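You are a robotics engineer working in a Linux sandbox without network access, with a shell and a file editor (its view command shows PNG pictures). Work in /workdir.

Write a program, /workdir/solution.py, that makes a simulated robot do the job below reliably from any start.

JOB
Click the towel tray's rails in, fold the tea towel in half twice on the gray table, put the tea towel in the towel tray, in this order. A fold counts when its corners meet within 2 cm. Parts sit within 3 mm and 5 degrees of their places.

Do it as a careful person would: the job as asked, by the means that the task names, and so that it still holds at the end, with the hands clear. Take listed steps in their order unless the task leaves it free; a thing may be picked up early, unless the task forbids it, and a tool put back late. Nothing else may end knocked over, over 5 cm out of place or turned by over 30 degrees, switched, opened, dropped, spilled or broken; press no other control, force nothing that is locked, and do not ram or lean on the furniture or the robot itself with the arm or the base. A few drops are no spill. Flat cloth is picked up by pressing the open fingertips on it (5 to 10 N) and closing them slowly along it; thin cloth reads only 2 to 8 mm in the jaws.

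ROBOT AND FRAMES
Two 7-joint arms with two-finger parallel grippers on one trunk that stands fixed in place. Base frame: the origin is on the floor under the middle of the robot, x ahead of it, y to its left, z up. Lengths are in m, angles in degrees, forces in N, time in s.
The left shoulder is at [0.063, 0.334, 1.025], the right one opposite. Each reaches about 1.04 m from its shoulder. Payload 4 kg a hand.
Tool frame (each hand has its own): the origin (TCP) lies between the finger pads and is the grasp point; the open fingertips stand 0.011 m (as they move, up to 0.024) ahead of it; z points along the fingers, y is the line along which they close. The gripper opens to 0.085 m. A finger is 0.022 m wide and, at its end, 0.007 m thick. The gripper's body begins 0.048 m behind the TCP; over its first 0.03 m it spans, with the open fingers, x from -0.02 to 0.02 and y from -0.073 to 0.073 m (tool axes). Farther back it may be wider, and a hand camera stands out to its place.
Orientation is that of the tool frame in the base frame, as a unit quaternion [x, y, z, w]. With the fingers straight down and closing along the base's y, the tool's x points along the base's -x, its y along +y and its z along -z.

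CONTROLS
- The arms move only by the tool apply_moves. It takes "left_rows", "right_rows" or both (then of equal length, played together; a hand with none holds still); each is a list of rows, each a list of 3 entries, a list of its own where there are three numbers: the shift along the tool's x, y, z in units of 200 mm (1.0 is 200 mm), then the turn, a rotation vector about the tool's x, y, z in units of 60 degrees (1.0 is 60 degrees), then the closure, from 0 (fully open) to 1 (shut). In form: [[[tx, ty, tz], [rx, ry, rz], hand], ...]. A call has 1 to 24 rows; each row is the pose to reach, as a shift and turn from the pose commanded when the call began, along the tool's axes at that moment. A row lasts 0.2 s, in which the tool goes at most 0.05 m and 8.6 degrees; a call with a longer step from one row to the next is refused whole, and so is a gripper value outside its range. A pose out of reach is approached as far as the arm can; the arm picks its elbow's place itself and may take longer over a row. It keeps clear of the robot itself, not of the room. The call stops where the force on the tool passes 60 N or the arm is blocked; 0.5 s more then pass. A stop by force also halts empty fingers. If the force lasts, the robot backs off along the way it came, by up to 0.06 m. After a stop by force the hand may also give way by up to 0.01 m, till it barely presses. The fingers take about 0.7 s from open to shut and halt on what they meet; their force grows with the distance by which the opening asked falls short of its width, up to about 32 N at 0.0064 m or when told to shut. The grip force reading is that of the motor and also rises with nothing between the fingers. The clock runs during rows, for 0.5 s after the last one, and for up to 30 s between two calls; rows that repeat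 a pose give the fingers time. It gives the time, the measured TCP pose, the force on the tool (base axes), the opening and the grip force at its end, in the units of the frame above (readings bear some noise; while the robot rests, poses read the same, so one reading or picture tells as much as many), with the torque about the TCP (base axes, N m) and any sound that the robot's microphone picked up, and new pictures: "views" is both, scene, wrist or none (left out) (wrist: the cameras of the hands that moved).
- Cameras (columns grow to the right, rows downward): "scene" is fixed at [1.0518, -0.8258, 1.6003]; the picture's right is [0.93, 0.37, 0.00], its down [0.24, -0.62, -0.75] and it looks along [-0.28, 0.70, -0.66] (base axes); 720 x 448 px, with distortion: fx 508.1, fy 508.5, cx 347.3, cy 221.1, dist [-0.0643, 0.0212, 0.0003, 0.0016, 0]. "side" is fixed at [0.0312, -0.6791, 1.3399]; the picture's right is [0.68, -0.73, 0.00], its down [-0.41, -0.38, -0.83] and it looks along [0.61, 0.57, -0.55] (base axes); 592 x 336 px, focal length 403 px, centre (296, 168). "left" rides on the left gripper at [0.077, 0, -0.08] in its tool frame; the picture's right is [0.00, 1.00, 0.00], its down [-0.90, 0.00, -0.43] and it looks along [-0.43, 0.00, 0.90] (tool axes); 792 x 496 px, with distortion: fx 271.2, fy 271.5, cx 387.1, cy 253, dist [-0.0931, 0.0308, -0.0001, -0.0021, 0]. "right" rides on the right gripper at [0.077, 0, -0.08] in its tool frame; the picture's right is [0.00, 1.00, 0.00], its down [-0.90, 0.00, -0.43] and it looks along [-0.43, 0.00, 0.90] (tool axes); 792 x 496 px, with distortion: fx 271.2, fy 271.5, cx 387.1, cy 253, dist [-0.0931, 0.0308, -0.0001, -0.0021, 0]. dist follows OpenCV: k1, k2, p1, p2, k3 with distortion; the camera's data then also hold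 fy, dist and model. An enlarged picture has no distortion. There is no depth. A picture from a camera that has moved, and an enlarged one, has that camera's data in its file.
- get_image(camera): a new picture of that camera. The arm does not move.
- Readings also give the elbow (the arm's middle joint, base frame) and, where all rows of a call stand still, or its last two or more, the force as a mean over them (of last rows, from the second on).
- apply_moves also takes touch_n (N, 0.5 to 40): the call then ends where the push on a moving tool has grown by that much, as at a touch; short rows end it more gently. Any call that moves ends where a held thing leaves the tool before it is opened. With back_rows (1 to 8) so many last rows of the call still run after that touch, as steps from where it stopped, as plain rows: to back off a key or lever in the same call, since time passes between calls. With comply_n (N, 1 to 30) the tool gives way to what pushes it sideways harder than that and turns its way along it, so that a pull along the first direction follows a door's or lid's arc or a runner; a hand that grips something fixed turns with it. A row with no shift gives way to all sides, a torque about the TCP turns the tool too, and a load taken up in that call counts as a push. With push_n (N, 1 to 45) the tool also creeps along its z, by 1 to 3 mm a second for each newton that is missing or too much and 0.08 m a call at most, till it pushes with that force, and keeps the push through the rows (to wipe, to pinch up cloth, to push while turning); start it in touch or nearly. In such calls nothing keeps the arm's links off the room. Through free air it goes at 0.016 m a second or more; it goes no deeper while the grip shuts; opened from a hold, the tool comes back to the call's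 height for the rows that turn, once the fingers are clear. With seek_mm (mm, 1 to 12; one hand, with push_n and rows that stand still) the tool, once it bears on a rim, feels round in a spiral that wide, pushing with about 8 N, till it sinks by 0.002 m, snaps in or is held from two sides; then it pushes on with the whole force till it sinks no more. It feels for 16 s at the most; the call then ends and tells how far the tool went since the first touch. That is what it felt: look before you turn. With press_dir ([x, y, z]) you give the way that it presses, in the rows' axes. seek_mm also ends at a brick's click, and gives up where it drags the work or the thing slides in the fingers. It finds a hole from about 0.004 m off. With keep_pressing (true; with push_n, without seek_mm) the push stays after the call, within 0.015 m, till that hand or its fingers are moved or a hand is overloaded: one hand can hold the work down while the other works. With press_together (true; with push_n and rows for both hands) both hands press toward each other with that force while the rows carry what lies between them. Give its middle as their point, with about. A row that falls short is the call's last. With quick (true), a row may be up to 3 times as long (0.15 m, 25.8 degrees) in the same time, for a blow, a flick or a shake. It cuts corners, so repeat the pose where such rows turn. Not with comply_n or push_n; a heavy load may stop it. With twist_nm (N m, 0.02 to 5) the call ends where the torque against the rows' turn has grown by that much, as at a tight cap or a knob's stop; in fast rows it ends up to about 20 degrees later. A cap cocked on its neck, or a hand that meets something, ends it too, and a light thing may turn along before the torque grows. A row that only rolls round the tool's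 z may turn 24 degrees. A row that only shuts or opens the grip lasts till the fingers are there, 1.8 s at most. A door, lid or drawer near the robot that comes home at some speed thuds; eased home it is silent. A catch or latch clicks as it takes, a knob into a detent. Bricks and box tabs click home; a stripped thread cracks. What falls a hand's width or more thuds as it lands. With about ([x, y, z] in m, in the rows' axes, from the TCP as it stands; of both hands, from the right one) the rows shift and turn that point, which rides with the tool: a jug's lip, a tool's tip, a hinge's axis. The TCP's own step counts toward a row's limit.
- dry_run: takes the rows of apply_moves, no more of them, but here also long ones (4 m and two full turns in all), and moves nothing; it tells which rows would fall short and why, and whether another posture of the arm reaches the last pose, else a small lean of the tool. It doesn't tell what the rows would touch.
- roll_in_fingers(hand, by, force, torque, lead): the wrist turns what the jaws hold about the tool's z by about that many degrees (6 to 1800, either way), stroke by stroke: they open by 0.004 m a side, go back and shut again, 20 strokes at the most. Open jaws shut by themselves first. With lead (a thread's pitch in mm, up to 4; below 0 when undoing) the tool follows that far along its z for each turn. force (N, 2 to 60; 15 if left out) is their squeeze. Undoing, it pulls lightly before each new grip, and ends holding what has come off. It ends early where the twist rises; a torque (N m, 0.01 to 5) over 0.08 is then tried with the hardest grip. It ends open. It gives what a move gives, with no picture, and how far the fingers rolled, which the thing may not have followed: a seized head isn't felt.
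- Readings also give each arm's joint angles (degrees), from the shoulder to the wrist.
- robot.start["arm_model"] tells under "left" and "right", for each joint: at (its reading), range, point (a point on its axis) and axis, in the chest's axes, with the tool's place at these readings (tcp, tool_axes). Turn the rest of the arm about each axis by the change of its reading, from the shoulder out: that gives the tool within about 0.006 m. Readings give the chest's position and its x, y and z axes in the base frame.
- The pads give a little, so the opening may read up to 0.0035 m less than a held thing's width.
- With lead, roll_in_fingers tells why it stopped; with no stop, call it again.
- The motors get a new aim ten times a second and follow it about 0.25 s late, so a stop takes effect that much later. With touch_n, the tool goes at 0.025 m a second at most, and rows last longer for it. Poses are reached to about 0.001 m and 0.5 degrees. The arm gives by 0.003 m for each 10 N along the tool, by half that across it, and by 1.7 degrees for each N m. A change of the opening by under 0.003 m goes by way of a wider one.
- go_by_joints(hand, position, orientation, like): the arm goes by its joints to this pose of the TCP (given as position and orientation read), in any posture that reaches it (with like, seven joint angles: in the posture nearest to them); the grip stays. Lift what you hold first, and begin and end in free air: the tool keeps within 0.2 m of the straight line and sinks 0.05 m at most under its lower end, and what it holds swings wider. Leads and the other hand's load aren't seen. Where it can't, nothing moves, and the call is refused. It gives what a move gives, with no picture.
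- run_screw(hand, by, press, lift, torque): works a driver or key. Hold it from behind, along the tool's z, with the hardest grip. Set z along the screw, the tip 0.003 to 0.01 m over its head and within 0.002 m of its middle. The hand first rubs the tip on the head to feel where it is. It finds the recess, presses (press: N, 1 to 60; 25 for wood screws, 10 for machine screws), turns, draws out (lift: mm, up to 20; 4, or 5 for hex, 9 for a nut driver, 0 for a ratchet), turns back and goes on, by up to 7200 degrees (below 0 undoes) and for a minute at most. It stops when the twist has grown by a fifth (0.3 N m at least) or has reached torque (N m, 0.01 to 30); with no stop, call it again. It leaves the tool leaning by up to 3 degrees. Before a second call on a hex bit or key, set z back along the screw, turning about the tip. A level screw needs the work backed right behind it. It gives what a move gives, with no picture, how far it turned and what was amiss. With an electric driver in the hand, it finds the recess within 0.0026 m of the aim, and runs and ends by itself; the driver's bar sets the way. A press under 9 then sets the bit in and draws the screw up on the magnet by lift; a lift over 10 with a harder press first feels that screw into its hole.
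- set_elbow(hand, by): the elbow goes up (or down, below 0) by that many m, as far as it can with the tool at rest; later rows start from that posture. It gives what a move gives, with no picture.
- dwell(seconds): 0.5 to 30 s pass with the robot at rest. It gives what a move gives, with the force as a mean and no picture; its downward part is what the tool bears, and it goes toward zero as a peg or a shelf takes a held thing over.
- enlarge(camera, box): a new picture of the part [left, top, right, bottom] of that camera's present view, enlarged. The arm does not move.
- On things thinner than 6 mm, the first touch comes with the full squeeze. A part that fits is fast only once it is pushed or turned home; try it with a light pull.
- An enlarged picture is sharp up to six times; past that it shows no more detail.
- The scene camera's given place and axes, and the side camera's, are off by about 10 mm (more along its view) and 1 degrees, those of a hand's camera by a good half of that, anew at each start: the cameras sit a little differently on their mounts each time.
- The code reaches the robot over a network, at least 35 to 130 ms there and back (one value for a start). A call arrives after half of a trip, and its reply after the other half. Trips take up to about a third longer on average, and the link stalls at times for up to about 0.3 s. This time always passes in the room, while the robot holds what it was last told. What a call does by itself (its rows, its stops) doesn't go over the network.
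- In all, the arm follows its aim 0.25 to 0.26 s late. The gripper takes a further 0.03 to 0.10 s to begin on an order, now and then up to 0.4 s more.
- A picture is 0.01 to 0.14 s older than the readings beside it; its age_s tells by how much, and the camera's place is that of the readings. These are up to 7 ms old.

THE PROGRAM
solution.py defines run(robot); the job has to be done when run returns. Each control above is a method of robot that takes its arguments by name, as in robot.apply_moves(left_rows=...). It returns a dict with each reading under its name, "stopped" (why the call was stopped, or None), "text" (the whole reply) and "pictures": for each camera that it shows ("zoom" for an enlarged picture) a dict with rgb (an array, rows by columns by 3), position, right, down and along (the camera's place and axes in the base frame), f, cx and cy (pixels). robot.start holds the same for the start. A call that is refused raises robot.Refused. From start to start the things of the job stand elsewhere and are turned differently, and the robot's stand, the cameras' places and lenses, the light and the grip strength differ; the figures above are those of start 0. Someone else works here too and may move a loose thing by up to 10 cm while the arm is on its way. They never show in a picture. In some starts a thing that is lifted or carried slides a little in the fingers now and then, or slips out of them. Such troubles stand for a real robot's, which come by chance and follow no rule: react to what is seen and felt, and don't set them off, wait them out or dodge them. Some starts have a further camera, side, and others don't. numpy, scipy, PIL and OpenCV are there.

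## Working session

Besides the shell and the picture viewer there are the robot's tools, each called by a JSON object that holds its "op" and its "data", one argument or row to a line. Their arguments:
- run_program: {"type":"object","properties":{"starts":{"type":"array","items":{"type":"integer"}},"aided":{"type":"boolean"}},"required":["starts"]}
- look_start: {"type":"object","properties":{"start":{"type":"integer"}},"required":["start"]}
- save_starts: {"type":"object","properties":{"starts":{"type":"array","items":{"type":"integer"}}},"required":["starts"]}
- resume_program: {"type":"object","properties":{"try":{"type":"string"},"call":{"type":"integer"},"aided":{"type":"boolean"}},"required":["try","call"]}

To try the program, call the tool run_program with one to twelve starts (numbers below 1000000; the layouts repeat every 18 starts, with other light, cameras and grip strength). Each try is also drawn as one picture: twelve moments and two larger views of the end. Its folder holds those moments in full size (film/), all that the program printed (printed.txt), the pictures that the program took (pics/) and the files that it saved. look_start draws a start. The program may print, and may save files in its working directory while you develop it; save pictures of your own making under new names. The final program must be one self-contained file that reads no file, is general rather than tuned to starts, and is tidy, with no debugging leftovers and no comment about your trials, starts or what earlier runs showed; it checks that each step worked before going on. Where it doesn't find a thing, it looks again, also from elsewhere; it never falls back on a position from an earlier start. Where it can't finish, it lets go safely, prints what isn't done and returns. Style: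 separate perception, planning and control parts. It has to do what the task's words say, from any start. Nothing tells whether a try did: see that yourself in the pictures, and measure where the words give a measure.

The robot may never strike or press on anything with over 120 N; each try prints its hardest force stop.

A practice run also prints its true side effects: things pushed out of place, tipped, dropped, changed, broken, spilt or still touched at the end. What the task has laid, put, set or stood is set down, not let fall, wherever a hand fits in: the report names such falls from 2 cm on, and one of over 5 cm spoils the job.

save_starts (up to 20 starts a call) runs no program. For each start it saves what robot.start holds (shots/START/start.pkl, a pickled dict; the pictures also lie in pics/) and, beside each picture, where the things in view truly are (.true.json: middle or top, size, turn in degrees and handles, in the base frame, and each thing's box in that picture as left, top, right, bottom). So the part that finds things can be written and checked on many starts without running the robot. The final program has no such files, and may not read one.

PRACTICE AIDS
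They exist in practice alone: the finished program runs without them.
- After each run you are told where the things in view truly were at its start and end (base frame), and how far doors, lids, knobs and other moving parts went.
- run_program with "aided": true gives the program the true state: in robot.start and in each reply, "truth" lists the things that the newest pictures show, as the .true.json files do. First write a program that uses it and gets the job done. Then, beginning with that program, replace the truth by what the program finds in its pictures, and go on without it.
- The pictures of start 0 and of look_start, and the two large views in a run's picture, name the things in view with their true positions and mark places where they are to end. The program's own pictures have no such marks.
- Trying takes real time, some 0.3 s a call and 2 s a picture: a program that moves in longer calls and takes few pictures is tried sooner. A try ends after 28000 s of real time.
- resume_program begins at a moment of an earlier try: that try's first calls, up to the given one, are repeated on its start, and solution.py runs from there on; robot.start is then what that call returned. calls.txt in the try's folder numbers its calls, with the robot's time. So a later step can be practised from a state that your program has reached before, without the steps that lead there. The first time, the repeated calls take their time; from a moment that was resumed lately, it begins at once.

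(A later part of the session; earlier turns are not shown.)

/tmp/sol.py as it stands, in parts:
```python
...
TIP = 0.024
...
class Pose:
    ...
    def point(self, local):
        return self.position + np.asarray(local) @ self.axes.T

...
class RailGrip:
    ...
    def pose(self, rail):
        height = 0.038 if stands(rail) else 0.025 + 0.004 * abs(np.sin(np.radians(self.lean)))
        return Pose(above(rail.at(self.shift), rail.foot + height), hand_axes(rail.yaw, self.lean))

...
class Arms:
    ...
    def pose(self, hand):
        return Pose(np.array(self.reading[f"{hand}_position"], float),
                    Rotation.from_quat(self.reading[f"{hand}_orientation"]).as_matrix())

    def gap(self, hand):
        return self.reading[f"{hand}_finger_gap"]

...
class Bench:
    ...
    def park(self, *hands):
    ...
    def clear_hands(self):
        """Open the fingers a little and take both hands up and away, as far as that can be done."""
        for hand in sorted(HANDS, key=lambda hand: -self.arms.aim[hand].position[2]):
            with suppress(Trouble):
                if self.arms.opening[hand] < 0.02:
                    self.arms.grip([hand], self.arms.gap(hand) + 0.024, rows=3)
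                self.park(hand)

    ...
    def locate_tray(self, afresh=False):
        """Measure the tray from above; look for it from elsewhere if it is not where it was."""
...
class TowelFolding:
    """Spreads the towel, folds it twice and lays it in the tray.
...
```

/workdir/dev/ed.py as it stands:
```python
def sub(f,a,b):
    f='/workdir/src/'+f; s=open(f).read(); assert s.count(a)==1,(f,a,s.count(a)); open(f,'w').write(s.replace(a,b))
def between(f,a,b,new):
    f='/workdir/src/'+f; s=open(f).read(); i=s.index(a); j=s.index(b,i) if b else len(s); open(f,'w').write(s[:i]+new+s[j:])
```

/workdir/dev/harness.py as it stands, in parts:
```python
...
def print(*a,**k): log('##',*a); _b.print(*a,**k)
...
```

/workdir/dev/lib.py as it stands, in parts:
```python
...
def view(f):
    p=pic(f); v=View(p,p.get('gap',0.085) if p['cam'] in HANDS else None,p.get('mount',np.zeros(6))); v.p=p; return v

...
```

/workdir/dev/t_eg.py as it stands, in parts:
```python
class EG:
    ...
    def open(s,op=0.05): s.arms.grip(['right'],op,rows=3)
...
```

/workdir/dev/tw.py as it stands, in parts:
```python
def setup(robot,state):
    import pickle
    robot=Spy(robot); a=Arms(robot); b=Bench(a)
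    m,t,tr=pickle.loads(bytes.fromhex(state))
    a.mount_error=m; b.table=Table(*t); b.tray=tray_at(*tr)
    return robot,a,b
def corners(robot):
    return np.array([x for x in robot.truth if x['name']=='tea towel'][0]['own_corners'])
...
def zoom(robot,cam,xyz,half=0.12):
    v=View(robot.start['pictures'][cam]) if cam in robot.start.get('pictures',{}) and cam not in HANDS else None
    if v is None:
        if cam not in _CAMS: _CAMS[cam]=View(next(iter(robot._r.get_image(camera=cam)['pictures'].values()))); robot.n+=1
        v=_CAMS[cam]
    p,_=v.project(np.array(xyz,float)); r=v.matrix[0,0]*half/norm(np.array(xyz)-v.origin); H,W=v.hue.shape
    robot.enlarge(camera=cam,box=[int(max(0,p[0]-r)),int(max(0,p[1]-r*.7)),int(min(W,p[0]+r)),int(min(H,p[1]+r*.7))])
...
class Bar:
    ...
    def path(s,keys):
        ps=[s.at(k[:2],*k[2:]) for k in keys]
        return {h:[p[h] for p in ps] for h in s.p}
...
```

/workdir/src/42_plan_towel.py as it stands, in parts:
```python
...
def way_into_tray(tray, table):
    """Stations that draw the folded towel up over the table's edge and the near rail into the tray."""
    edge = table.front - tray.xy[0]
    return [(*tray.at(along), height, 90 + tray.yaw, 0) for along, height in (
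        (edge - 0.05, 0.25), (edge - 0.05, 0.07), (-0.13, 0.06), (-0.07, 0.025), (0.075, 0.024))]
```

```bash
cd /workdir && ls; ls runs 2>/dev/null | tail -8; R=$(ls -d */059_start15 2>/dev/null); echo $R; tail -32 $R/log.txt | cut -c1-260
```

```text
dev
ends
last
lg
log.txt
mk
mkt
mont.py
pick
pics
runs
shots
show
solution.py
src
start0
tws
v
057_start7
058_start7
059_start11
059_start15
059_start2
059_start3
059_start6
059_start8
runs/059_start15
425 t=831/948 {'push_n': 6} L [0.5826,0.0705,0.756] F[2.3,1.2,7.2] g0.0812 J[30,54,7,75,-8,50,-20] 
426 t=832/952  L [0.5801,0.0703,0.801] F[0.6,0.0,0.7] g0.0806 J[30,50,7,74,-7,55,-20] 
427 t=834/959  R [0.4651,0.0658,0.7347] F[-0.2,-0.8,0.1] g0.0092 J[13,104,-26,113,40,-109,139] 
428 t=836/965  R [0.4649,0.068,0.7607] F[-0.2,-0.2,-0.4] g0.05 J[12,101,-28,117,39,-109,141] 
429 t=838/970  L [0.6309,0.0712,0.8136] F[-0.1,0.9,-0.3] g0.0806 J[27,55,7,60,-7,64,-19] 
430 t=840/974  L [0.6298,0.0719,0.7585] F[-0.2,0.2,-0.4] g0.0806 J[27,59,7,63,-8,58,-19] 
431 t=841/977 {'push_n': 6} L [0.6308,0.0712,0.7559] F[-1.5,0.7,5.1] g0.0808 J[27,59,7,63,-7,57,-19] 
432 t=843/980 {'push_n': 6} L [0.624,0.0715,0.7559] F[1.5,0.6,4.9] g0.0808 J[27,59,7,65,-7,56,-19] 
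433 t=844/983  L [0.6219,0.0706,0.8019] F[0.2,-0.3,-0.5] g0.0804 J[27,55,7,63,-7,61,-19] 
434 t=846/990  R [0.4652,0.0659,0.7346] F[0.5,-0.8,0.9] g0.0084 J[12,104,-26,113,40,-109,139] 
435 t=848/997  R [0.4649,0.0682,0.7599] F[0.4,0.7,0.1] g0.0507 J[13,101,-28,117,38,-109,140] 
436 t=850/1006  L [0.6314,0.07,0.8136] F[0.4,0.2,-0.4] g0.0804 J[27,55,7,60,-7,64,-20] 
437 t=852/1010  L [0.6305,0.0709,0.7584] F[0.7,0.5,-0.5] g0.0804 J[27,59,7,62,-7,58,-20] 
438 t=853/1014 {'push_n': 6} L [0.6314,0.0703,0.756] F[-0.5,-0.4,6.1] g0.0814 J[27,60,7,62,-7,57,-20] 
439 t=854/1018 {'push_n': 6} L [0.6255,0.0706,0.7559] F[1.8,-0.5,5.7] g0.0809 J[27,59,7,64,-7,56,-20] 
440 t=856/1021  L [0.6231,0.0706,0.8019] F[-0.7,0.4,-0.5] g0.0804 J[28,55,7,63,-6,61,-20] 
441 t=858/1028  R [0.4649,0.0657,0.7349] F[0.2,0.2,-0.1] g0.0079 J[12,104,-27,113,40,-109,139] 
442 t=861/1035  L [0.5804,0.3301,1.0388] F[0.0,0.1,0.5] g0.0804 J[8,13,10,98,-4,44,4] 
443 t=866/1062  R [0.4481,-0.0936,1.0063] F[-0.7,1.3,-0.2] g0.0033 J[-20,23,-30,107,-43,54,109] 
444 t=870/1079  R [0.4498,-0.4081,1.0048] F[0.2,0.4,-0.3] g0.0033 J[-49,33,-19,88,-27,86,129] 
445 t=875/1089  L [0.635,-0.1181,0.9951] F[0.1,-0.3,0.2] g0.0853 J[45,52,8,36,4,76,-41] 
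446 get_image left towel [[0.435, -0.323, 0.804], [0.416, -0.333, 0.793], [0.43, -0.333, 0.774], [0.426, -0.331, 0.804]] open 0.05 top 1.03 
447 t=878/1099  L [0.5796,0.3286,1.0375] F[-0.1,-0.8,-0.2] g0.0853 J[8,13,10,98,-3,44,3] 
448 t=884/1115  R [0.5385,-0.405,0.8173] F[1.0,0.2,-0.5] g0.0033 J[-40,57,-16,80,-26,70,133] 
449 t=888/1134  R [0.787,-0.4045,0.8037] F[-9.5,0.4,31.3] g0.0042 J[-28,81,-21,27,-29,78,131] 
450 t=892/1144  R [0.788,-0.4042,0.8033] F[0.8,0.1,-0.2] g0.0285 J[-28,81,-21,27,-29,78,131] 
451 t=893/1148  R [0.7973,-0.4033,0.8372] F[0.1,0.2,0.4] g0.0285 J[-26,81,-20,17,-28,85,124] 
452 t=898/1153  L [0.5801,0.3286,1.0381] F[-0.4,0.2,-0.6] g0.0853 J[8,13,10,98,-3,44,3] | R [0.6632,-0.4005,0.9823] F[-0.3,0.4,-0.8] g0.0852 J[0,41,17,58,-12,77,14] 
453 get_image right towel [[0.649, -0.312, 0.741], [0.634, -0.32, 0.742], [0.618, -0.324, 0.741], [0.65, -0.318, 0.743]] open 0.2 top 0.768 
sheet 2 [[0.621, -0.322], [0.635, -0.486], [0.798, -0.485], [0.792, -0.305]] [0.165 0.179 0.163 0.172 0.241 0.239] rag 0.006
## Not done: the rails are in, but the towel does not lie folded twice in the tray (the corners no longer meet).
454 t=900/1155  R [0.5828,-0.4198,1.0368] F[1.5,-0.4,-0.8] g0.0852 J[-1,15,15,96,-15,46,24] 
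```

```bash
cd /workdir && for s in 2:810 8:820 15:366 15:389 6:468 3:852 11:311; do r=${s%:*}; n=${s#*:}; echo "== $s"; ./lg 059_start$r . 170 | awk -v n=$n '$1==n{f=1} f{print; c++} c>17{exit}' | grep -v match | cut -c1-170 | sed 's/t=[0-9/]* //'; done 2>&1 | head -130
```

```text
== 2:810
810 get_image left towel [[0.545,0.321,0.743],[0.551,-0.155,0.741],[0.556,-0.159,0.741],[0.549,0.317,0.741]] open 0.51 top 0.757 
sheet 1 [[0.545,0.322],[0.544,-0.163],[0.716,-0.154],[0.716,0.317]] [0.485 0.471 0.172 0.172 0.506 0.509] rag 0.010
811  L [0.6231,0.083,0.8106] F[-0.8,0.6,-0.3] g0.0801 
812  L [0.6226,0.0805,0.7555] F[0.9,0.4,0.4] g0.0801 
813 get_image left 
814 {'push_n': 6} L [0.6231,0.0794,0.7671] F[-0.3,-0.1,4.9] g0.0068 
815  L [0.6245,0.0799,0.7697] F[-0.5,0.7,0.9] g0.0032 
816  L [0.6243,0.0796,0.7638] F[-0.3,1.0,3.0] g0.0452 
817 {'push_n': 6} L [0.6248,0.078,0.7663] F[-1.8,-0.4,4.9] g0.004 
818  L [0.6225,0.081,0.7696] F[0.3,-0.7,-0.3] g0.0035 
819  L [0.6229,0.081,0.7867] F[0.6,-0.2,0.2] g0.0035 
820  L [0.4512,0.0809,0.9884] F[-0.2,-0.3,0.3] g0.0035 
821  L [0.4514,0.0806,0.9884] F[-0.3,-0.3,-1.4] g0.0035 
822  L [0.598,0.0826,0.7789] F[-0.7,-0.1,-0.7] g0.0035 
823  L [0.7297,0.0825,0.7778] F[-1.0,-1.0,-0.2] g0.0035 
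824  L [0.7294,0.0823,0.7779] F[0.5,0.0,-0.2] g0.0281 
825  L [0.744,0.0824,0.8379] F[0.3,0.8,-0.2] g0.0281 
== 8:820
820 get_image left towel [[0.547,0.321,0.743],[0.55,-0.155,0.741],[0.554,-0.158,0.741],[0.551,0.315,0.741]] open 0.5 top 0.754 
sheet 1 [[0.547,0.322],[0.547,-0.159],[0.718,-0.157],[0.718,0.32]] [0.481 0.476 0.171 0.171 0.508 0.508] rag 0.008
821  L [0.6254,0.0807,0.8081] F[0.3,-0.6,0.8] g0.0803 
822  L [0.6252,0.0814,0.7546] F[-0.1,0.2,3.6] g0.0806 
823 get_image left towel [[0.547,0.321,0.743],[0.55,-0.154,0.741],[0.554,-0.158,0.741],[0.551,0.315,0.741]] open 0.5 top 0.754 
824 {'push_n': 6} L [0.6263,0.0817,0.7661] F[-0.7,1.0,5.3] g0.0072 
825  L [0.6256,0.0822,0.7706] F[-0.2,0.3,0.1] g0.0037 
826  L [0.6249,0.0808,0.7641] F[-0.1,1.5,2.0] g0.0459 
827 {'push_n': 6} L [0.6261,0.0799,0.7661] F[-0.1,0.2,5.4] g0.0072 
828  L [0.6259,0.0824,0.77] F[-0.1,0.0,0.2] g0.0036 
829  L [0.626,0.0822,0.7865] F[-0.7,0.5,-0.5] g0.0036 
830  L [0.4519,0.0816,0.9897] F[0.3,0.2,-0.1] g0.0036 
831  L [0.452,0.0816,0.9893] F[0.0,1.1,-1.3] g0.0036 
832  L [0.5983,0.0818,0.7812] F[-0.6,-0.5,0.2] g0.0036 
833  L [0.7307,0.0832,0.7785] F[0.3,0.4,1.3] g0.0036 
834  L [0.7299,0.0824,0.7783] F[-0.4,0.2,-0.4] g0.0278 
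835  L [0.7456,0.0831,0.8385] F[-0.2,0.0,0.5] g0.0278 
== 15:366
366 get_image left towel [[0.547,0.32,0.743],[0.547,-0.153,0.742],[0.549,-0.157,0.741],[0.552,0.316,0.741]] open 0.49 top 0.753 
sheet 1 [[0.544,0.319],[0.545,-0.157],[0.713,-0.159],[0.715,0.318]] [0.476 0.476 0.168 0.171 0.507 0.504] rag 0.005
367  L [0.6228,0.081,0.8108] F[0.0,0.4,-0.3] g0.0799 
368  L [0.6227,0.0817,0.7562] F[0.3,-0.1,0.4] g0.0799 
369 get_image left 
370 {'push_n': 6} L [0.6238,0.0797,0.7668] F[-0.3,-1.0,6.1] g0.0077 
371  L [0.6232,0.0826,0.7693] F[0.4,-0.5,0.3] g0.0041 
372  L [0.6238,0.0827,0.7636] F[-0.2,0.1,3.0] g0.045 
373 {'push_n': 6} L [0.625,0.0817,0.7661] F[0.3,-0.2,5.9] g0.0056 
374  L [0.6233,0.0823,0.7691] F[-0.3,0.0,0.1] g0.0056 
375  L [0.6235,0.0822,0.7651] F[1.3,1.2,1.5] g0.0356 
376 {'push_n': 6} L [0.6241,0.0815,0.766] F[-0.4,-0.3,6.0] g0.0056 
377  L [0.6235,0.0813,0.7867] F[-0.1,0.2,0.1] g0.0056 
## Towel: the fingers hold the upper layer only; looking again.
378  L [0.6235,0.0813,0.7867] F[1.0,0.1,-0.4] g0.0056 
379 {'touch_n': 5} L [0.624,0.0812,0.7778] F[0.6,0.0,0.0] g0.0056 
380  L [0.6239,0.0811,0.7779] F[-0.3,-0.2,0.0] g0.03 
== 15:389
389 get_image left towel [[0.541,0.32,0.743],[0.542,-0.155,0.742],[0.544,-0.159,0.741],[0.547,0.316,0.741]] open 0.52 top 0.75 
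sheet 1 [[0.536,0.321],[0.539,-0.159],[0.711,-0.161],[0.711,0.319]] [0.48  0.48  0.172 0.175 0.513 0.508] rag 0.005
390  L [0.6175,0.083,0.8113] F[-0.4,-0.2,-0.8] g0.0802 
391  L [0.6165,0.0831,0.7559] F[-0.2,-0.6,-1.0] g0.0802 
392 get_image left 
393 {'push_n': 6} L [0.6185,0.0832,0.7668] F[0.8,0.9,6.5] g0.0032 
394  L [0.6153,0.0812,0.7701] F[0.4,-0.2,-0.2] g0.0032 
395  L [0.6158,0.0816,0.7638] F[-1.2,-0.2,2.4] g0.0458 
396 {'push_n': 6} L [0.6166,0.0814,0.7661] F[-0.8,-0.2,4.4] g0.0085 
397  L [0.6165,0.0822,0.7698] F[-0.4,-0.3,-0.6] g0.0035 
398  L [0.616,0.0821,0.7863] F[0.4,0.1,0.1] g0.0035 
399  L [0.4501,0.0803,0.9885] F[0.0,-0.2,-0.3] g0.0035 
400  L [0.4506,0.0803,0.9882] F[-0.5,-0.4,-1.0] g0.0035 
401  L [0.5992,0.08,0.7807] F[0.3,0.8,0.3] g0.0035 
402  L [0.7295,0.0807,0.7774] F[-0.3,-0.8,0.8] g0.0035 
403  L [0.7293,0.0805,0.777] F[-0.5,-0.2,0.0] g0.0277 
404  L [0.7442,0.0808,0.8362] F[0.0,-0.5,-0.8] g0.0277 
== 6:468
468 get_image left towel [[0.548,0.322,0.743],[0.549,-0.154,0.743],[0.553,-0.16,0.743],[0.551,0.314,0.741]] open 0.51 top 0.755 
sheet 1 [[0.544,0.32],[0.545,-0.162],[0.718,-0.155],[0.718,0.32]] [0.482 0.475 0.173 0.174 0.506 0.513] rag 0.010
469  L [0.6229,0.079,0.8115] F[-0.1,0.5,0.8] g0.0806 
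470  L [0.6232,0.0785,0.7559] F[0.4,0.4,-0.3] g0.0806 
471 get_image left 
472 {'push_n': 6} L [0.6246,0.0783,0.7662] F[0.0,0.0,5.4] g0.0084 
473  L [0.6227,0.0788,0.7691] F[0.1,-0.9,0.4] g0.0073 
474  L [0.623,0.0795,0.7636] F[0.7,-0.1,2.2] g0.0452 
475 {'push_n': 6} L [0.6244,0.0792,0.7662] F[-0.6,1.0,6.5] g0.0038 
476  L [0.6232,0.0793,0.77] F[-0.5,-0.3,0.1] g0.0038 
477  L [0.6228,0.0796,0.7865] F[-0.3,1.1,0.1] g0.0038 
478  L [0.4493,0.0801,0.9878] F[-0.1,0.7,-0.2] g0.0038 
479  L [0.4495,0.0803,0.9876] F[-0.6,-0.2,0.1] g0.0038 
480  L [0.5987,0.0813,0.7799] F[1.0,0.3,0.3] g0.0038 
481  L [0.7287,0.0803,0.7775] F[0.5,0.3,0.6] g0.0038 
482  L [0.7283,0.0804,0.7771] F[0.1,0.3,0.4] g0.0274 
483  L [0.7435,0.0805,0.8379] F[-0.5,-0.3,0.6] g0.0274 
== 3:852
852 get_image left towel [[0.548,0.322,0.742],[0.55,-0.156,0.741],[0.553,-0.16,0.741],[0.552,0.315,0.741]] open 0.51 top 0.755 
sheet 1 [[0.549,0.322],[0.545,-0.165],[0.717,-0.158],[0.72,0.318]] [0.486 0.477 0.172 0.171 0.509 0.514] rag 0.007
853  L [0.6248,0.0781,0.8111] F[0.1,0.1,0.1] g0.0804 
854  L [0.6262,0.0786,0.7563] F[-0.2,0.1,-0.3] g0.0804 
855 get_image left towel [[0.548,0.322,0.742],[0.55,-0.156,0.741],[0.553,-0.159,0.741],[0.552,0.315,0.741]] open 0.51 top 0.755 
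856 {'push_n': 6} L [0.6278,0.0774,0.7662] F[-0.9,0.1,6.8] g0.0059 
857  L [0.6258,0.0797,0.7697] F[-1.1,-0.7,0.1] g0.003 
858  L [0.6252,0.0788,0.7638] F[0.1,0.4,2.2] g0.0457 
859 {'push_n': 6} L [0.6261,0.0782,0.7662] F[-0.3,0.1,5.8] g0.0033 
860  L [0.6264,0.0785,0.7692] F[0.7,0.5,0.5] g0.0033 
861  L [0.6263,0.0785,0.7863] F[0.9,-0.4,-0.2] g0.0033 
862  L [0.4501,0.0812,0.9874] F[0.5,0.2,-0.3] g0.0033 
863  L [0.4509,0.0812,0.9874] F[0.1,-0.4,-0.5] g0.0033 
864  L [0.5998,0.0818,0.7801] F[0.5,-0.2,-0.2] g0.0033 
865  L [0.7314,0.0801,0.7776] F[0.2,-0.3,-0.4] g0.0033 
866  L [0.7311,0.0804,0.7771] F[-0.4,-0.1,-0.3] g0.028 
867  L [0.7365,0.0842,0.8371] F[0.1,-0.2,0.3] g0.028 
== 11:311
311 get_image left towel [[0.548,0.323,0.743],[0.551,-0.153,0.743],[0.556,-0.158,0.744],[0.549,0.317,0.741]] open 0.5 top 0.754 
sheet 1 [[0.547,0.322],[0.547,-0.162],[0.719,-0.156],[0.719,0.317]] [0.484 0.473 0.172 0.172 0.508 0.509] rag 0.009
312  L [0.6266,0.0804,0.8115] F[0.9,-1.5,0.5] g0.0799 
313  L [0.6254,0.0806,0.7569] F[-0.3,-0.3,-0.3] g0.0799 
314 get_image left 
315 {'push_n': 6} L [0.6268,0.0793,0.7662] F[0.1,-0.8,5.2] g0.0084 
316  L [0.6265,0.0805,0.7692] F[-0.6,-0.3,0.8] g0.0076 
317  L [0.6265,0.0816,0.7638] F[-0.7,-0.2,4.7] g0.0445 
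318 {'push_n': 6} L [0.6279,0.0803,0.7663] F[-0.6,-1.1,6.3] g0.0077 
319  L [0.6267,0.0807,0.7701] F[0.3,0.7,0.7] g0.0035 
320  L [0.6261,0.081,0.7865] F[-0.6,-1.0,0.5] g0.0035 
321  L [0.4486,0.0787,0.9879] F[0.0,0.2,0.4] g0.0035 
322  L [0.4488,0.0786,0.9874] F[-0.5,-0.4,0.2] g0.0035 
323  L [0.5976,0.0822,0.7793] F[-0.9,0.4,0.4] g0.0035 
324  L [0.7301,0.0808,0.7782] F[0.0,-1.0,0.7] g0.0035 
325  L [0.73,0.0809,0.7782] F[-0.6,0.2,0.1] g0.0284 
326  L [0.7434,0.0808,0.8366] F[0.0,-0.7,0.5] g0.0284 
```

```bash
cd /workdir && PYTHONPATH=dev python3 - <<'E'
from ed import *
sub('42_plan_towel.py',"(edge - 0.05, 0.25), (edge - 0.05, 0.07), (-0.13, 0.06), (-0.07, 0.025), (0.075, 0.024))]",
"(edge - 0.05, 0.25), (edge - 0.05, 0.11), (-0.13, 0.11), (-0.06, 0.07), (0.02, 0.03), (0.08, 0.024))]")
E
cat > dev/t_diag.py <<'E'
def true_rel(robot,arms,tag,hand='left',at=None):
    if at is None: robot.get_image(camera='scene')
    else: zoom(robot,'scene',at,0.27)
    c=corners(robot)-arms.pose(hand).point([0,0,TIP])
    _b.print(tag,np.round(c*1000).astype(int).tolist(),'g',arms.gap(hand))
def traced(robot,arms,fn,hand='left'):
    play=arms.play
    def p(tr,**o):
        r=play(tr,**o); true_rel(robot,arms,str(robot.n)+('P' if 'push_n' in o else ' '),hand,[0.6,0.08,0.83]); return r
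    def f(*a):
        arms.play=p
        try: return fn(*a)
        finally: arms.play=play
    return f
def run(robot):
    robot,arms,bench=setup(robot,STATE)
    bench.filled_seats={0,1,2,3}; bench.park('left'); bench.locate_tray()
    t=TowelFolding(bench); t.folds=1; t.ATTEMPTS=1
    t._fold_across=traced(robot,arms,t._fold_across)
    try: t.run()
    except Trouble as e: print(e)
    bench.clear_hands()
E
./mkt 059_start2 < dev/t_diag.py
```

```text
(no output)
```

{"op": "resume_program", "data": {
  "try": "059_start15",
  "call": 366,
  "aided": true
}}

```text
start 15: the program ran to its end; ended at 690 s after 15 calls; force stops 0; side effects: none; picture: runs/060_start15/film.png
truly, at the start (base frame, m): long rail middle [0.678, 0.438, 0.757], turned 80.0 degrees; long rail middle [0.763, 0.352, 0.757], turned -85.0 degrees; short rail middle [0.656, 0.218, 0.757], turned 156.0 degrees; short rail middle [0.719, -0.182, 0.757], turned 30.0 degrees; tea towel middle [0.797, 0.05, 0.759], its own corners [[0.691, 0.141, 0.741], [0.729, -0.023, 0.741], [0.914, -0.037, 0.741], [0.843, 0.186, 0.741]], 24% lying open; gray table top [0.845, -0.025, 0.74], turned -90.0 degrees; towel tray top [0.71, -0.4, 0.749], turned -90.0 degrees; door lever middle [0.339, 0.572, 1.021], turned to -0.0 degrees (shut 0.0, open 40.0); towel tray middle [0.71, -0.4, 0.747], turned -90.0 degrees
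truly, at the end (base frame, m): long rail middle [0.711, -0.276, 0.766], turned -90.0 degrees; long rail middle [0.71, -0.526, 0.766], turned 90.0 degrees; short rail middle [0.861, -0.402, 0.766], turned -90.0 degrees; short rail middle [0.561, -0.4, 0.766], turned 90.0 degrees; tea towel middle [0.625, 0.082, 0.742], its own corners [[0.547, 0.32, 0.743], [0.547, -0.153, 0.742], [0.549, -0.157, 0.741], [0.552, 0.316, 0.741]], 49% lying open; gray table top [0.845, -0.025, 0.74], turned -90.0 degrees; towel tray top [0.711, -0.401, 0.749], turned -90.0 degrees; towel tray middle [0.711, -0.401, 0.747], turned -90.0 degrees; door lever middle [0.339, 0.572, 1.021], turned to -0.0 degrees (shut 0.0, open 40.0)
truly, parts that move: door lever turns from 0 (shut) to 40 (open) degrees: -0 at the start, -0 to -0 on the way, -0 at the end
9  [[-76, 235, -47], [-76, -238, -48], [-74, -242, -49], [-71, 231, -49]] g 0.0799
12  [[-75, 234, 10], [-75, -239, 9], [-73, -243, 8], [-70, 230, 8]] g 0.0799
Towel: the towel has moved; looking again.
the towel is not folded twice
```

```bash
cd /workdir && cat > mkt <<'E'
#!/bin/bash
# mkt RUNDIR < test code : towel test with the state of that run
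cd /workdir; (cat dev/tw.py; python -c "print('STATE=%r'%open('runs/$1/state.pkl','rb').read().hex())"; cat) | ./mk
E
for d in runs/*; do if [ -f $d/state.pkl ] && [ -f $d/log.txt ]; then echo $d $(grep -c '^##' $d/log.txt) $(grep -m1 -B3 '^sheet' $d/log.txt | grep -o 't=[0-9/]*' | tail -1) $(grep -o 't=[0-9]*/[0-9]*' $d/log.txt | tail -1); fi; done | sed 's/runs.//' | column -c 200; nproc; cat dev/t_all.py
```

```text
2
_run=run
def run(robot): _run(Spy(robot))bash: column: command not found
```

```bash
cd /workdir && for d in runs/*; do if [ -f $d/state.pkl ] && [ -f $d/log.txt ]; then echo -n "${d#runs/} $(grep -c '^##' $d/log.txt) $(grep -m1 -B3 '^sheet' $d/log.txt | grep -o 't=[0-9/]*' | tail -1) $(grep -o 't=[0-9]*/[0-9]*' $d/log.txt | tail -1); "; fi; done; echo; grep -B4 -A3 'blocked' runs/059_start2/log.txt | cut -c1-330 | head -40
```

```text
010_start0 0  t=442/557; 010_start3 8  t=705/866; 010_start6 1  t=497/638; 036_start3 8  t=848/680; 037_start3 2  t=948/560; 038_start1 8  t=1270/1071; 038_start15 6 t=865/762 t=1044/1127; 038_start2 2 t=551/449 t=878/1012; 038_start4 11  t=783/697; 038_start7 1 t=447/391 t=766/1055; 038_start8 2 t=496/415 t=813/958; 059_start11 1 t=404/339 t=776/1052; 059_start15 4 t=603/482 t=900/1155; 059_start2 11 t=1311/1085 t=1674/1717; 059_start3 9 t=1392/1158 t=1754/1748; 059_start6 4 t=689/551 t=1092/1256; 059_start8 11 t=1406/1144 t=1720/1720; 
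475 t=859/721  R [0.6703,-0.039,0.8747] F[0.0,-0.5,0.5] g0.0452 J[0,57,-16,66,-37,57,13] 
476 t=861/723 {'touch_n': 5} R [0.6702,-0.0149,0.8494] F[0.9,-0.3,-0.1] g0.0452 J[1,59,-16,66,-38,53,13] 
477 t=863/725  R [0.6709,-0.0158,0.8489] F[-0.3,-0.5,0.5] g0.0122 J[1,59,-16,66,-38,53,13] 
478 t=865/727  L [0.6156,0.0141,0.8484] F[0.2,0.3,0.1] g0.0561 J[-12,62,-45,79,-8,39,-3] 
479 t=866/729  L [0.6169,0.0447,0.8779] F[0.3,-0.2,0.5] g0.0561 J[-16,59,-47,79,-7,43,-4] ['the left upper arm leant on something, up to 24 N', 'stopped in row 3 (left hand): the arm was blocked (upper arm on something outside); the commanded pose is now the measured one']
## Rails: stopped in row 3 (left hand): the arm was blocked (upper arm on something outside); the commanded pose is now the measured one; looking again.
480 t=871/735  R [0.5904,-0.0542,0.8801] F[0.7,-0.1,-0.4] g0.0122 J[41,48,29,66,-22,70,-103] ['the left upper arm leant on something, up to 4 N']
481 t=872/736 {'touch_n': 5} R [0.5903,-0.0542,0.88] F[-0.4,0.8,-0.2] g0.0122 J[41,48,29,66,-22,70,-103] 
482 t=873/737  R [0.5903,-0.0542,0.88] F[0.9,-0.1,-0.8] g0.0122 J[41,48,29,66,-22,70,-103] 
--
485 t=878/741 {'touch_n': 4} R [0.5911,-0.0556,0.8452] F[0.0,-0.5,-0.4] g0.0122 J[40,51,28,68,-24,65,-101] 
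486 t=880/742  R [0.5905,-0.0552,0.8455] F[0.5,-0.1,0.4] g0.0322 J[40,51,28,68,-24,65,-101] 
487 t=881/743  R [0.59,-0.0558,0.8911] F[0.7,0.6,1.0] g0.0322 J[40,48,29,65,-22,71,-103] 
488 t=884/745  R [0.5792,-0.4192,1.0402] F[-0.3,0.4,0.5] g0.0322 J[-18,14,-7,96,-4,44,14] 
489 t=886/746  L [0.6128,0.0533,0.8842] F[-0.5,0.2,0.1] g0.0561 J[-17,57,-46,81,-7,42,-4] ['the left upper arm leant on something, up to 22 N', 'stopped in row 3 (left hand): the arm was blocked; the commanded pose is now the measured one']
490 t=887/747  L [0.6105,0.0766,0.8962] F[0.4,-0.4,0.3] g0.0561 J[-18,52,-44,83,-6,42,-5] ['the left upper arm leant on something, up to 25 N', 'stopped in row 4 (left hand): the arm was blocked; the commanded pose is now the measured one']
## Rails: stopped in row 4 (left hand): the arm was blocked; the commanded pose is now the measured one; looking again.
491 t=889/748  L [0.5801,0.3292,1.0396] F[-0.6,-0.5,0.0] g0.0561 J[-22,15,-28,97,12,44,-10] ['the left upper arm leant on something, up to 28 N']
492 t=892/750  L [0.5796,0.3297,1.0396] F[-0.1,0.8,0.7] g0.0561 J[19,13,25,98,-10,44,9] 
493 t=896/751  R [0.5384,-0.4531,0.9201] F[-0.5,0.2,-0.1] g0.0852 J[-22,22,-6,106,-4,33,20] 
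```

```bash
cd /workdir && cat src/72_rails.py; grep -c leant runs/059_*/log.txt runs/038_*/log.txt; grep -h '^##' runs/059_start8/log.txt | cut -c1-100
```

```text
class RailHandling:
    """Takes, carries, turns over and sets down one rail at a time."""

    def __init__(self, bench):
        self.bench, self.arms = bench, bench.arms
        self.grip = self.rail = None
        self.upper_edge = np.zeros(2)

    def holding(self):
        return self.grip is not None and self.arms.gap(self.grip.hand) > RAIL_THICKNESS - 0.005

    def grips(self, hand, rail, **options):
        return rail_grips(hand, rail, [self.bench.tray, *self.bench.rails_besides(rail)], self.bench.table, **options)

    def _hand_for(self, rail):
        """The nearer hand, unless only the other one can take the rail."""
        return min(HANDS, key=lambda hand: (not self.grips(hand, rail), norm(rail.xy - SHOULDER[hand][:2])))

    def inspect(self, hand, rail):
        """Measure a standing rail from close above, just before taking it."""
        bench = self.bench
        yaw = next((grip.yaw for grip in self.grips(hand, rail)), 0.0)
        view = bench.view_from(hand, viewing_pose(hand, rail.xy, 0.05 + 0.75 * rail.length, bench.table, yaw))
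        measured, quality = fit_outline([view], [view.outline(view.dark_wood)], rail, lambda box: [box], 0.009)
        if quality < 0.6 or wood_along(view, measured) < 0.85:
            raise Trouble("a rail is not where it was seen")
        bench.forget(rail)
        return measured

    def pick(self, grip, rail):
        arms, hand, pose = self.arms, grip.hand, grip.pick_pose(rail)
        arms.grip([hand], grip.opening)
        self.bench.travel({hand: pose.raised(0.045)})
        arms.place(hand, pose.raised(0.035))
        if arms.try_move({hand: [pose]}, step=0.005, touch_n=4):
            arms.place(hand, pose)
        elif norm(arms.pose(hand).position - pose.position) < 0.006:
            arms.move({hand: [arms.pose(hand).raised(0.003)]})
        else:
            arms.rise([hand])
            raise Trouble("the fingers met something on the way down to a rail")
        arms.grip([hand], 0.0, rows=5)
        self.grip, self.rail = grip, rail_at(rail.xy, rail.yaw, rail.length, standing=arms.gap(hand) < RAIL_HEIGHT - 0.003)
        if not self.holding():
            raise Trouble("the fingers missed a rail")

    def carry(self, goal, hover):
        """Carry the held rail, as low as the things on the way allow, to just over its goal."""
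        arms, hand = self.arms, self.grip.hand
        start = arms.aim[hand]
        lift = carrying_lift(start, goal, self.rail.length, self.bench.heights())
        level = self.grip.pose(replace(self.rail, foot=lift)).position[2]
        lifted, over = (drawn_in(hand, pose.raised(max(level - pose.position[2], 0))) for pose in (start, goal.raised(hover)))
        clear = lifted.moved([0, min(0, self.bench.table.wall - 0.18 - lifted.position[1]), 0])
        arms.move({hand: [lifted, *swing(hand, drawn_in(hand, clear), over)]}, step=0.035, rest=1)
        if not self.holding():
            raise Trouble("a rail slipped out of the fingers")
        arms.move({hand: [goal.raised(hover)]}, step=0.005, touch_n=5)
        arms.place(hand, goal.raised(hover))

    def release(self):
        hand = self.grip.hand
        self.arms.grip([hand], max(self.arms.gap(hand), RAIL_THICKNESS) + 0.02, rows=4)
        self.grip = None
        self.arms.rise([hand], 0.045)

    def _resting(self, grips, rail):
        """One of these grips, a free place for the rail, and the pose that stands it there."""
        places = resting_places(rail.length, self.bench.heights() > 0, self.bench.table, rail.xy)
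        for grip, place in itertools.product(grips, places):
            for goal in grip.poses_at(replace(rail, xy=place.xy, yaw=place.yaw), self.bench.table):
                return grip, place, goal
        raise Trouble("no hand can bring a rail to a free place")

    def _lower_and_release(self, depth):
        hand = self.grip.hand
        self.arms.try_move({hand: [self.arms.aim[hand].raised(-depth)]}, step=0.004, touch_n=4)
        self.release()

    def stand_aside(self):
        _, place, goal = self._resting([self.grip], self.rail)
        self.carry(goal, 0.025)
        self._lower_and_release(0.035)
        self.bench.rails.append(place)
        return place

    def fetch(self, rail):
        """Stand a rail where the right hand can take it squarely."""
        hand = self._hand_for(rail)
        self.bench.park(other_hand(hand))
        rail = self.inspect(hand, rail)
        if not self.grips(hand, rail):
            self._draw_free(hand, rail)
            raise Trouble("a rail was hemmed in")
        self.pick(self._resting(self.grips(hand, rail)[:20], rail)[0], rail)
        return self.stand_aside()

    def retrieve(self, rail):
        """Stand a fallen rail on edge again, or else draw it to where it can be taken."""
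        hand = self._hand_for(rail)
        grips = self.grips(hand, rail) + self.grips(other_hand(hand), rail)
        if not grips:
            self._draw_free(hand, rail)
            return
        grip = min(grips, key=lambda grip: edge_turned_up(grip) @ self.upper_edge < 0)
        self.bench.park(other_hand(grip.hand))
        self.pick(grip, rail)
        if not stands(self.rail):
            self._hand_over()
        self.upper_edge = np.zeros(2)
        self.stand_aside()

    def tip_over(self, rail):
        """Lay a rail that stands upside down on its side, so that it can be taken up the right way."""
        arms, bench = self.arms, self.bench
        side = roomier_side(rail, bench.heights(), bench.table)
        for grip in self.grips("right", rail)[:1]:
            pose = grip.pick_pose(rail).raised(0.012)
            bench.travel({"right": pose.raised(0.03)}, opening=0.04)
            arms.try_move({"right": [pose, pose.moved(np.append(0.034 * side, 0))]}, step=0.005, touch_n=6)
            arms.rise(["right"])
            self.upper_edge = -side

    def _draw_free(self, hand, rail):
        bench = self.bench
        stroke = rail.xy, rail.xy + freeing_shift(rail, [bench.tray, *bench.rails_besides(rail)], bench.table)
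        attitudes = sorted(stroke_attitudes(hand, stroke, bench.table), key=lambda entry: entry[0])
        if not attitudes:
            raise Trouble("no hand can get at a rail")
        bench.drag({hand: (*stroke, attitudes[0][-1])}, step=0.005, height=rail.top + 0.005)

    def _hand_over(self):
        arms, giver = self.arms, self.grip
        upright, taker, poses = handover(giver, self.rail, self.bench.heights(), self.bench.table)
        self.carry(poses[giver.hand], 0.0)
        free_hand = taker
        try:
            arms.place(taker.hand, poses[taker.hand].backed(0.1), poses[taker.hand].backed(0.035), opening=taker.opening)
            arms.move({taker.hand: [poses[taker.hand]]}, step=0.005, touch_n=5)
            arms.grip([taker.hand], 0.0, rows=6)
            if abs(arms.gap(taker.hand) - RAIL_THICKNESS) > 0.005:
                raise Trouble("the second hand missed a rail")
            self.grip, self.rail, free_hand = taker, upright, giver
        finally:
            hand = free_hand.hand
            arms.grip([hand], 0.056, rows=3)
            arms.move({hand: [arms.aim[hand].backed(0.07), parking_pose(hand)]})

    def let_go(self):
        """Stand a rail that is still held on a free place, or else right where it is, and take the hands away."""
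        with suppress(Trouble):
            if self.holding():
                self.stand_aside()
        with suppress(Trouble):
            if self.holding():
                self._lower_and_release(self.arms.aim[self.grip.hand].position[2] - TABLE_Z - TIP)
        self.grip = None
        self.bench.clear_hands()


class TrayAssembly:
    """Clicks the four rails into the tray. The right hand fits them; the left one fetches those out of its reach."""

    ATTEMPTS = 50

    def __init__(self, bench):
        self.bench, self.arms, self.hands = bench, bench.arms, RailHandling(bench)
        self.slid = np.zeros(2)
        self.clicks = self.arms.clicks

    def run(self):
        bench = self.bench
        for _ in range(self.ATTEMPTS):
            try:
                bench.survey()
                if bench.strays:
                    self._recover_stray()
                    continue
                for index in sorted({0, 1, 2, 3} - bench.filled_seats):
                    self._fit(index)
                bench.locate_tray()
                self._slide_tray(-self.slid)
                self._check_seats()
                return
            except Trouble as trouble:
                print(f"Rails: {trouble}; looking again.")
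                self.hands.let_go()
        raise Trouble(f"only {len(bench.filled_seats)} of the 4 rails are in")

    def _check_seats(self):
        bench = self.bench
        view = bench.locate_tray()
        lost = {index for index in bench.filled_seats if wood_along(view, seats(bench.tray)[index]) < 0.3}
        bench.filled_seats -= lost
        if lost:
            raise Trouble("a rail is no longer in its slot")

    def _recover_stray(self):
        """Deal with the uppermost of the rails that do not stand on the table."""
        bench = self.bench
        bench.measure_strays()
        rail = max(bench.strays, key=lambda rail: rail.foot)
        bench.forget(rail)
        for index, seat in enumerate(seats(bench.tray)):
            if stands(rail) and norm(rail.xy - seat.xy) < 0.011 and abs(wrap(rail.yaw - seat.yaw, 180)) < 4:
                self.hands.pick(rail_grips("right", seat, [], bench.table)[0], seat)
                self._press_home(index)
                return
        self.hands.retrieve(rail)

    def _fitting_grip(self, rail, seat):
        """A grip of the right hand that can take the rail straight to its seat, if there is one."""
        return next((grip for grip in self.hands.grips("right", rail, shifts=[0])
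                     if abs(grip.lean) <= 20 and not grip.roll and grip.poses_at(seat, self.bench.table)), None)

    def _fit(self, index):
        bench, hands = self.bench, self.hands
        bench.park("left")
        self._check_seats()
        if bench.filled_seats:
            self._slide_tray(shift_into_reach(seats(bench.tray)[index]))
        fitting = [rail for rail in bench.rails if rail.length == seats(bench.tray)[index].length]
        if not fitting:
            raise Trouble("a rail was not found")
        rail = min(fitting, key=lambda rail: rail.xy[1])
        if self._fitting_grip(rail, seats(bench.tray)[index]) is None:
            rail = hands.fetch(rail)
        bench.park("left")
        bench.locate_tray()
        seat = seats(bench.tray)[index]
        rail = hands.inspect("right", rail)
        grip = self._fitting_grip(rail, seat)
        if grip is None:
            raise Trouble("a rail stands out of reach")
        hands.pick(grip, rail)
        goal = grip.poses_at(seat, bench.table)[0]
        hands.carry(goal, 0.016)
        self.arms.try_move({"right": [goal]}, step=0.002, touch_n=3)
        self._press_home(index)

    def _press_home(self, index):
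        """Feel the held rail into the slot under it, and press till it clicks."""
        arms, bench, hands = self.arms, self.bench, self.hands
        tray, touch = bench.tray, arms.pose("right").position[2]
        if arms.clicks == self.clicks and hands.holding():
            arms.press("right", 16, rows=6, seek_mm=4)
        if arms.clicks > self.clicks:
            bench.filled_seats.add(index)
            self._ease_off()
            return
        sank = arms.pose("right").position[2] < max(touch - 0.004, hands.grip.pose(seats(tray)[index]).position[2] + 0.002)
        if sank and hands.holding():
            rail = hands.stand_aside()
            bench.locate_tray()
            if norm(bench.tray.xy - tray.xy) < 0.012:
                hands.tip_over(rail)
                raise Trouble("a rail went in without a click, and is being turned over")
        raise Trouble("a rail did not click in")

    def _ease_off(self):
        self.clicks = self.arms.clicks
        self.arms.try_move({"right": [self.arms.pose("right")]})
        self.hands.release()

    def _slide_tray(self, shift):
        """Slide the tray over the table by its nearest rail, and press that rail home once more."""
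        arms, bench = self.arms, self.bench
        if norm(shift) < 0.005:
            return
        handle = min(bench.fitted, key=lambda seat: seat.xy[0])
        self.hands.pick(rail_grips("right", handle, [], bench.table)[0], handle)
        start = arms.aim["right"]
        arms.try_move({"right": [start.moved(np.append(shift, 0))]}, step=0.005, touch_n=12)
        arms.press("right", 14, rows=4)
        shift = (arms.pose("right").position - start.position)[:2]
        self.slid += shift
        bench.tray = replace(bench.tray, xy=bench.tray.xy + shift)
        self._ease_off()


runs/059_start11/log.txt:0
runs/059_start15/log.txt:0
runs/059_start2/log.txt:5
runs/059_start3/log.txt:0
runs/059_start6/log.txt:0
runs/059_start8/log.txt:0
runs/038_start1/log.txt:0
runs/038_start15/log.txt:0
runs/038_start2/log.txt:0
runs/038_start4/log.txt:0
runs/038_start7/log.txt:2
runs/038_start8/log.txt:0
## Rails: a rail went in without a click, and is being turned over; looking again.
## Rails: the fingers missed a rail; looking again.
## Rails: the fingers missed a rail; looking again.
## Rails: the fingers missed a rail; looking again.
## Rails: the fingers missed a rail; looking again.
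## Rails: the fingers missed a rail; looking again.
## Rails: a rail went in without a click, and is being turned over; looking again.
## Rails: stopped in row 9 (left hand): the held thing left the tool; the commanded pose is now the 
## Rails: stopped in row 7 (right hand): the held thing left the tool; the commanded pose is now the
## Rails: a rail went in without a click, and is being turned over; looking again.
## Done: the rails are clicked in and the towel lies in the tray, folded twice.
```

```bash
cd /workdir && awk '$1>=462 && $1<=475' runs/059_start2/log.txt | cut -c1-250 | sed 's/t=[0-9/]* //'; grep -n -m3 -B14 'missed' runs/059_start8/log.txt | sed 's/ J\[[^]]*\]//g; s/t=[0-9/]* //' | cut -c1-200 | grep -v 'get_image' | tail -32
```

```text
462  L [0.6067,0.0005,0.8008] F[0.5,0.4,0.7] g0.0561 J[17,62,-36,57,34,68,40] 
463 {'touch_n': 4} L [0.6071,0.0005,0.7649] F[0.3,0.4,-0.2] g0.0561 J[17,65,-34,58,35,64,39] 
464  L [0.6069,0.0003,0.7646] F[-0.5,0.0,0.5] g0.0561 J[17,65,-34,58,35,64,39] 
465  L [0.6068,0.0004,0.7658] F[0.0,0.4,-0.3] g0.0561 J[17,65,-34,58,35,64,39] 
466  L [0.607,0.0003,0.7644] F[-0.8,0.1,0.8] g0.0561 J[17,65,-34,58,35,64,39] 
467  L [0.6069,0.0001,0.7644] F[0.0,0.6,0.3] g0.034 J[17,65,-34,58,35,65,39] 
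468  L [0.6159,0.0126,0.8478] F[-1.8,-0.6,-0.6] g0.034 J[-12,62,-45,78,-8,39,-4] 
469 {'touch_n': 5} L [0.6159,0.0125,0.8478] F[0.5,0.4,-0.1] g0.034 J[-12,62,-45,78,-7,39,-4] 
470  L [0.6158,0.0125,0.8478] F[0.6,0.6,-0.7] g0.034 J[-12,62,-45,78,-7,39,-4] 
471  L [0.6163,0.0136,0.8486] F[0.3,-0.4,-1.1] g0.034 J[-13,62,-45,79,-8,38,-3] 
472  L [0.6156,0.014,0.8484] F[0.0,0.2,-1.1] g0.034 J[-13,62,-45,79,-7,39,-3] 
473  R [0.6719,-0.0388,0.8751] F[0.6,0.4,1.0] g0.0452 J[0,57,-15,64,-37,58,12] 
474  R [0.671,-0.0404,0.8749] F[0.6,0.3,0.9] g0.0452 J[0,57,-16,65,-37,57,13] 
475  R [0.6703,-0.039,0.8747] F[0.0,-0.5,0.5] g0.0452 J[0,57,-16,66,-37,57,13] 
267-264  R [0.5763,0.1303,0.7788] F[1.0,0.5,-0.6] g0.0342 
268-265  R [0.5754,0.1315,0.7775] F[-0.4,-0.3,0.6] g0.0342 
269-266  R [0.5752,0.1316,0.7775] F[-0.1,0.0,-0.3] g0.0 
270:## Rails: the fingers missed a rail; looking again.
--
290-285  R [0.5419,0.1463,0.9092] F[0.2,0.9,-0.9] g0.0853 
292-287  R [0.5419,0.1463,0.9093] F[-0.7,-0.4,-0.2] g0.0342 
293-288  R [0.5743,0.1314,0.8527] F[-0.6,-1.1,-0.5] g0.0342 
294-289  R [0.5748,0.1318,0.824] F[-0.6,-0.7,-1.1] g0.0342 
295-290  R [0.5755,0.1318,0.813] F[0.6,-0.4,0.4] g0.0342 
296-291  R [0.576,0.1305,0.813] F[-0.3,-0.1,0.2] g0.0342 
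297-292  R [0.5757,0.1309,0.8119] F[0.4,-0.4,-0.2] g0.0342 
298-293 {'touch_n': 4} R [0.5758,0.1302,0.7772] F[-0.6,0.1,0.6] g0.0342 
299-294  R [0.576,0.1303,0.7777] F[-0.3,-1.0,-0.7] g0.0342 
300-295  R [0.5759,0.1303,0.7776] F[-0.3,0.2,0.9] g0.0342 
301-296  R [0.5756,0.131,0.7781] F[0.0,-0.1,0.3] g0.0342 
302-297  R [0.5757,0.131,0.7779] F[0.1,-0.5,0.1] g0.0001 
303:## Rails: the fingers missed a rail; looking again.
--
322-315  R [0.5352,-0.4425,0.9194] F[0.0,-0.3,-0.7] g0.0852 
324-317  R [0.5395,0.1469,0.9148] F[0.7,0.8,0.0] g0.0852 
326-319  R [0.5396,0.1469,0.9149] F[-0.2,-0.4,1.2] g0.0334 
327-320  R [0.5739,0.1326,0.8273] F[-0.1,0.1,-0.3] g0.0334 
328-321  R [0.5752,0.1321,0.8174] F[0.4,-0.5,-0.7] g0.0334 
329-322  R [0.5758,0.131,0.8133] F[0.6,-0.5,-0.3] g0.0334 
330-323  R [0.575,0.129,0.8119] F[-0.4,0.5,0.1] g0.0334 
331-324 {'touch_n': 4} R [0.5771,0.1285,0.7761] F[0.3,0.2,-0.8] g0.0334 
332-325  R [0.5767,0.1287,0.7761] F[-0.7,0.0,-0.1] g0.0334 
333-326  R [0.5759,0.1304,0.7788] F[0.1,-0.7,0.9] g0.0334 
334-327  R [0.5754,0.131,0.7777] F[-0.7,-0.1,0.2] g0.0334 
335-328  R [0.5755,0.1308,0.7776] F[0.2,-0.1,-0.4] g0.0 
336:## Rails: the fingers missed a rail; looking again.
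```

```bash
cd /workdir && grep -n 'SURVEY\|^##\|stray' runs/059_start8/log.txt | cut -c1-260 | sed 's/Table([^)]*)[^)]*)[^)]*)//' | head -24; ./show 059_start8 2 1400 286 316; sed -n 1,400p src/22_parts.py | grep -n '^def \|^class '; python - <<'E'
import sys; sys.path.insert(0,'dev')
from lib import *
v=view('runs/059_start8/p286_right.pkl')
for t in v.p['truth']:
    if 'rail' in t['name']: print(t)
E
```

```text
36:SURVEY  tray [ 0.7102 -0.4491] 0.0 set() stand (0.659,0.399,-6,0.28) (0.731,0.302,-13,0.28) (0.740,-0.209,-23,0.2) (0.729,0.209,9,0.2) stray
238:## Rails: a rail went in without a click, and is being turned over; looking again.
252:SURVEY  tray [ 0.5936 -0.4429] -0.4 {0, 1, 2} stand (0.578,0.127,-90,0.28) stray
270:## Rails: the fingers missed a rail; looking again.
284:SURVEY  tray [ 0.5935 -0.4429] -0.4 {0, 1, 2} stand (0.578,0.127,-90,0.28) stray
303:## Rails: the fingers missed a rail; looking again.
318:SURVEY  tray [ 0.5934 -0.4427] -0.5 {0, 1, 2} stand (0.578,0.127,-90,0.28) stray
336:## Rails: the fingers missed a rail; looking again.
350:SURVEY  tray [ 0.5938 -0.4426] -0.4 {0, 1, 2} stand (0.578,0.127,-90,0.28) stray
368:## Rails: the fingers missed a rail; looking again.
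383:SURVEY  tray [ 0.5934 -0.4427] -0.5 {0, 1, 2} stand (0.578,0.129,-90,0.28) stray
402:## Rails: the fingers missed a rail; looking again.
416:SURVEY  tray [ 0.5935 -0.4427] -0.5 {0, 1, 2} stand stray (0.578,0.120,-90,0.28)
425:stray [0.5741 0.26   0.7461] [ 0.5742 -0.02    0.7461] 0.2800100225180815 0.00011520151760114304 0.03400000000000003 238
467:SURVEY  tray [ 0.5936 -0.4427] -0.4 {0, 1, 2} stand (0.591,-0.001,-90,0.28) stray
506:## Rails: a rail went in without a click, and is being turned over; looking again.
519:SURVEY  tray [ 0.5921 -0.4437] -0.2 {0, 1, 2} stand stray (0.571,0.001,90,0.28)
528:stray [ 0.5674 -0.139   0.7461] [0.5671 0.141  0.7461] 0.280014115639629 9.047993787437113e-05 0.03400000000000003 237
540:## Rails: stopped in row 9 (left hand): the held thing left the tool; the commanded pose is now the measured one; looking again.
554:SURVEY  tray [ 0.5919 -0.444 ] -0.1 {0, 1, 2} stand stray (0.622,0.002,-86,0.28)
563:stray [0.611  0.1411 0.7461] [ 0.6302 -0.1382  0.7464] 0.28001377188342613 0.00024694455423202553 0.03500000000000003 237
605:SURVEY  tray [ 0.5919 -0.4441] -0.1 {0, 1, 2} stand (0.591,0.004,-90,0.28) stray
625:## Rails: stopped in row 7 (right hand): the held thing left the tool; the commanded pose is now the measured one; looking again.
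639:SURVEY  tray [ 0.5921 -0.4439] -0.2 {0, 1, 2} stand (0.594,0.003,-90,0.28) stray
1:def carve(views, masks, points):
10:class Grid:
33:def largest_patch(mask):
39:class Table:
63:def find_table(views, things):
87:def tray_at(xy, yaw):
91:def tray_solid(tray):
98:def railed_tray_solid(tray):
105:def rail_at(xy, yaw, length, foot=0.0, standing=True):
110:def stands(rail):
114:def seats(tray):
123:def find_tray(view):
133:def fit_outline(views, lines, thing, solid, reach):
150:def measure_tray(view, rough, railed):
156:def find_mount_error(views, tray, tray_known):
178:def longest_run(values, gap):
183:def rail_length(seen_length):
187:def straight_strips(points, width):
208:def alongside(rail, other):
214:def stands_free(views, rail, others):
225:def find_standing_rails(views, area, fitted):
237:def find_stray_rails(views, area, known):
249:def measure_stray_rail(views, rough, others):
285:def wood_along(view, rail):
{'name': 'long rail', 'centre': [0.573, 0.119, 0.746], 'size': [0.012, 0.28, 0.034], 'yaw': 0.0, 'tilt': 90, 'foot_top_z': [0.74, 0.752]}
{'name': 'long rail', 'centre': [0.592, -0.569, 0.766], 'size': [0.012, 0.28, 0.034], 'yaw': -90.0, 'tilt': 0, 'foot_top_z': [0.749, 0.783]}
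{'name': 'short rail', 'centre': [0.743, -0.445, 0.766], 'size': [0.2, 0.012, 0.034], 'yaw': -90.0, 'tilt': 0, 'foot_top_z': [0.749, 0.783]}
{'name': 'short rail', 'centre': [0.443, -0.443, 0.766], 'size': [0.2, 0.012, 0.034], 'yaw': 90.0, 'tilt': 0, 'foot_top_z': [0.749, 0.783]}
```

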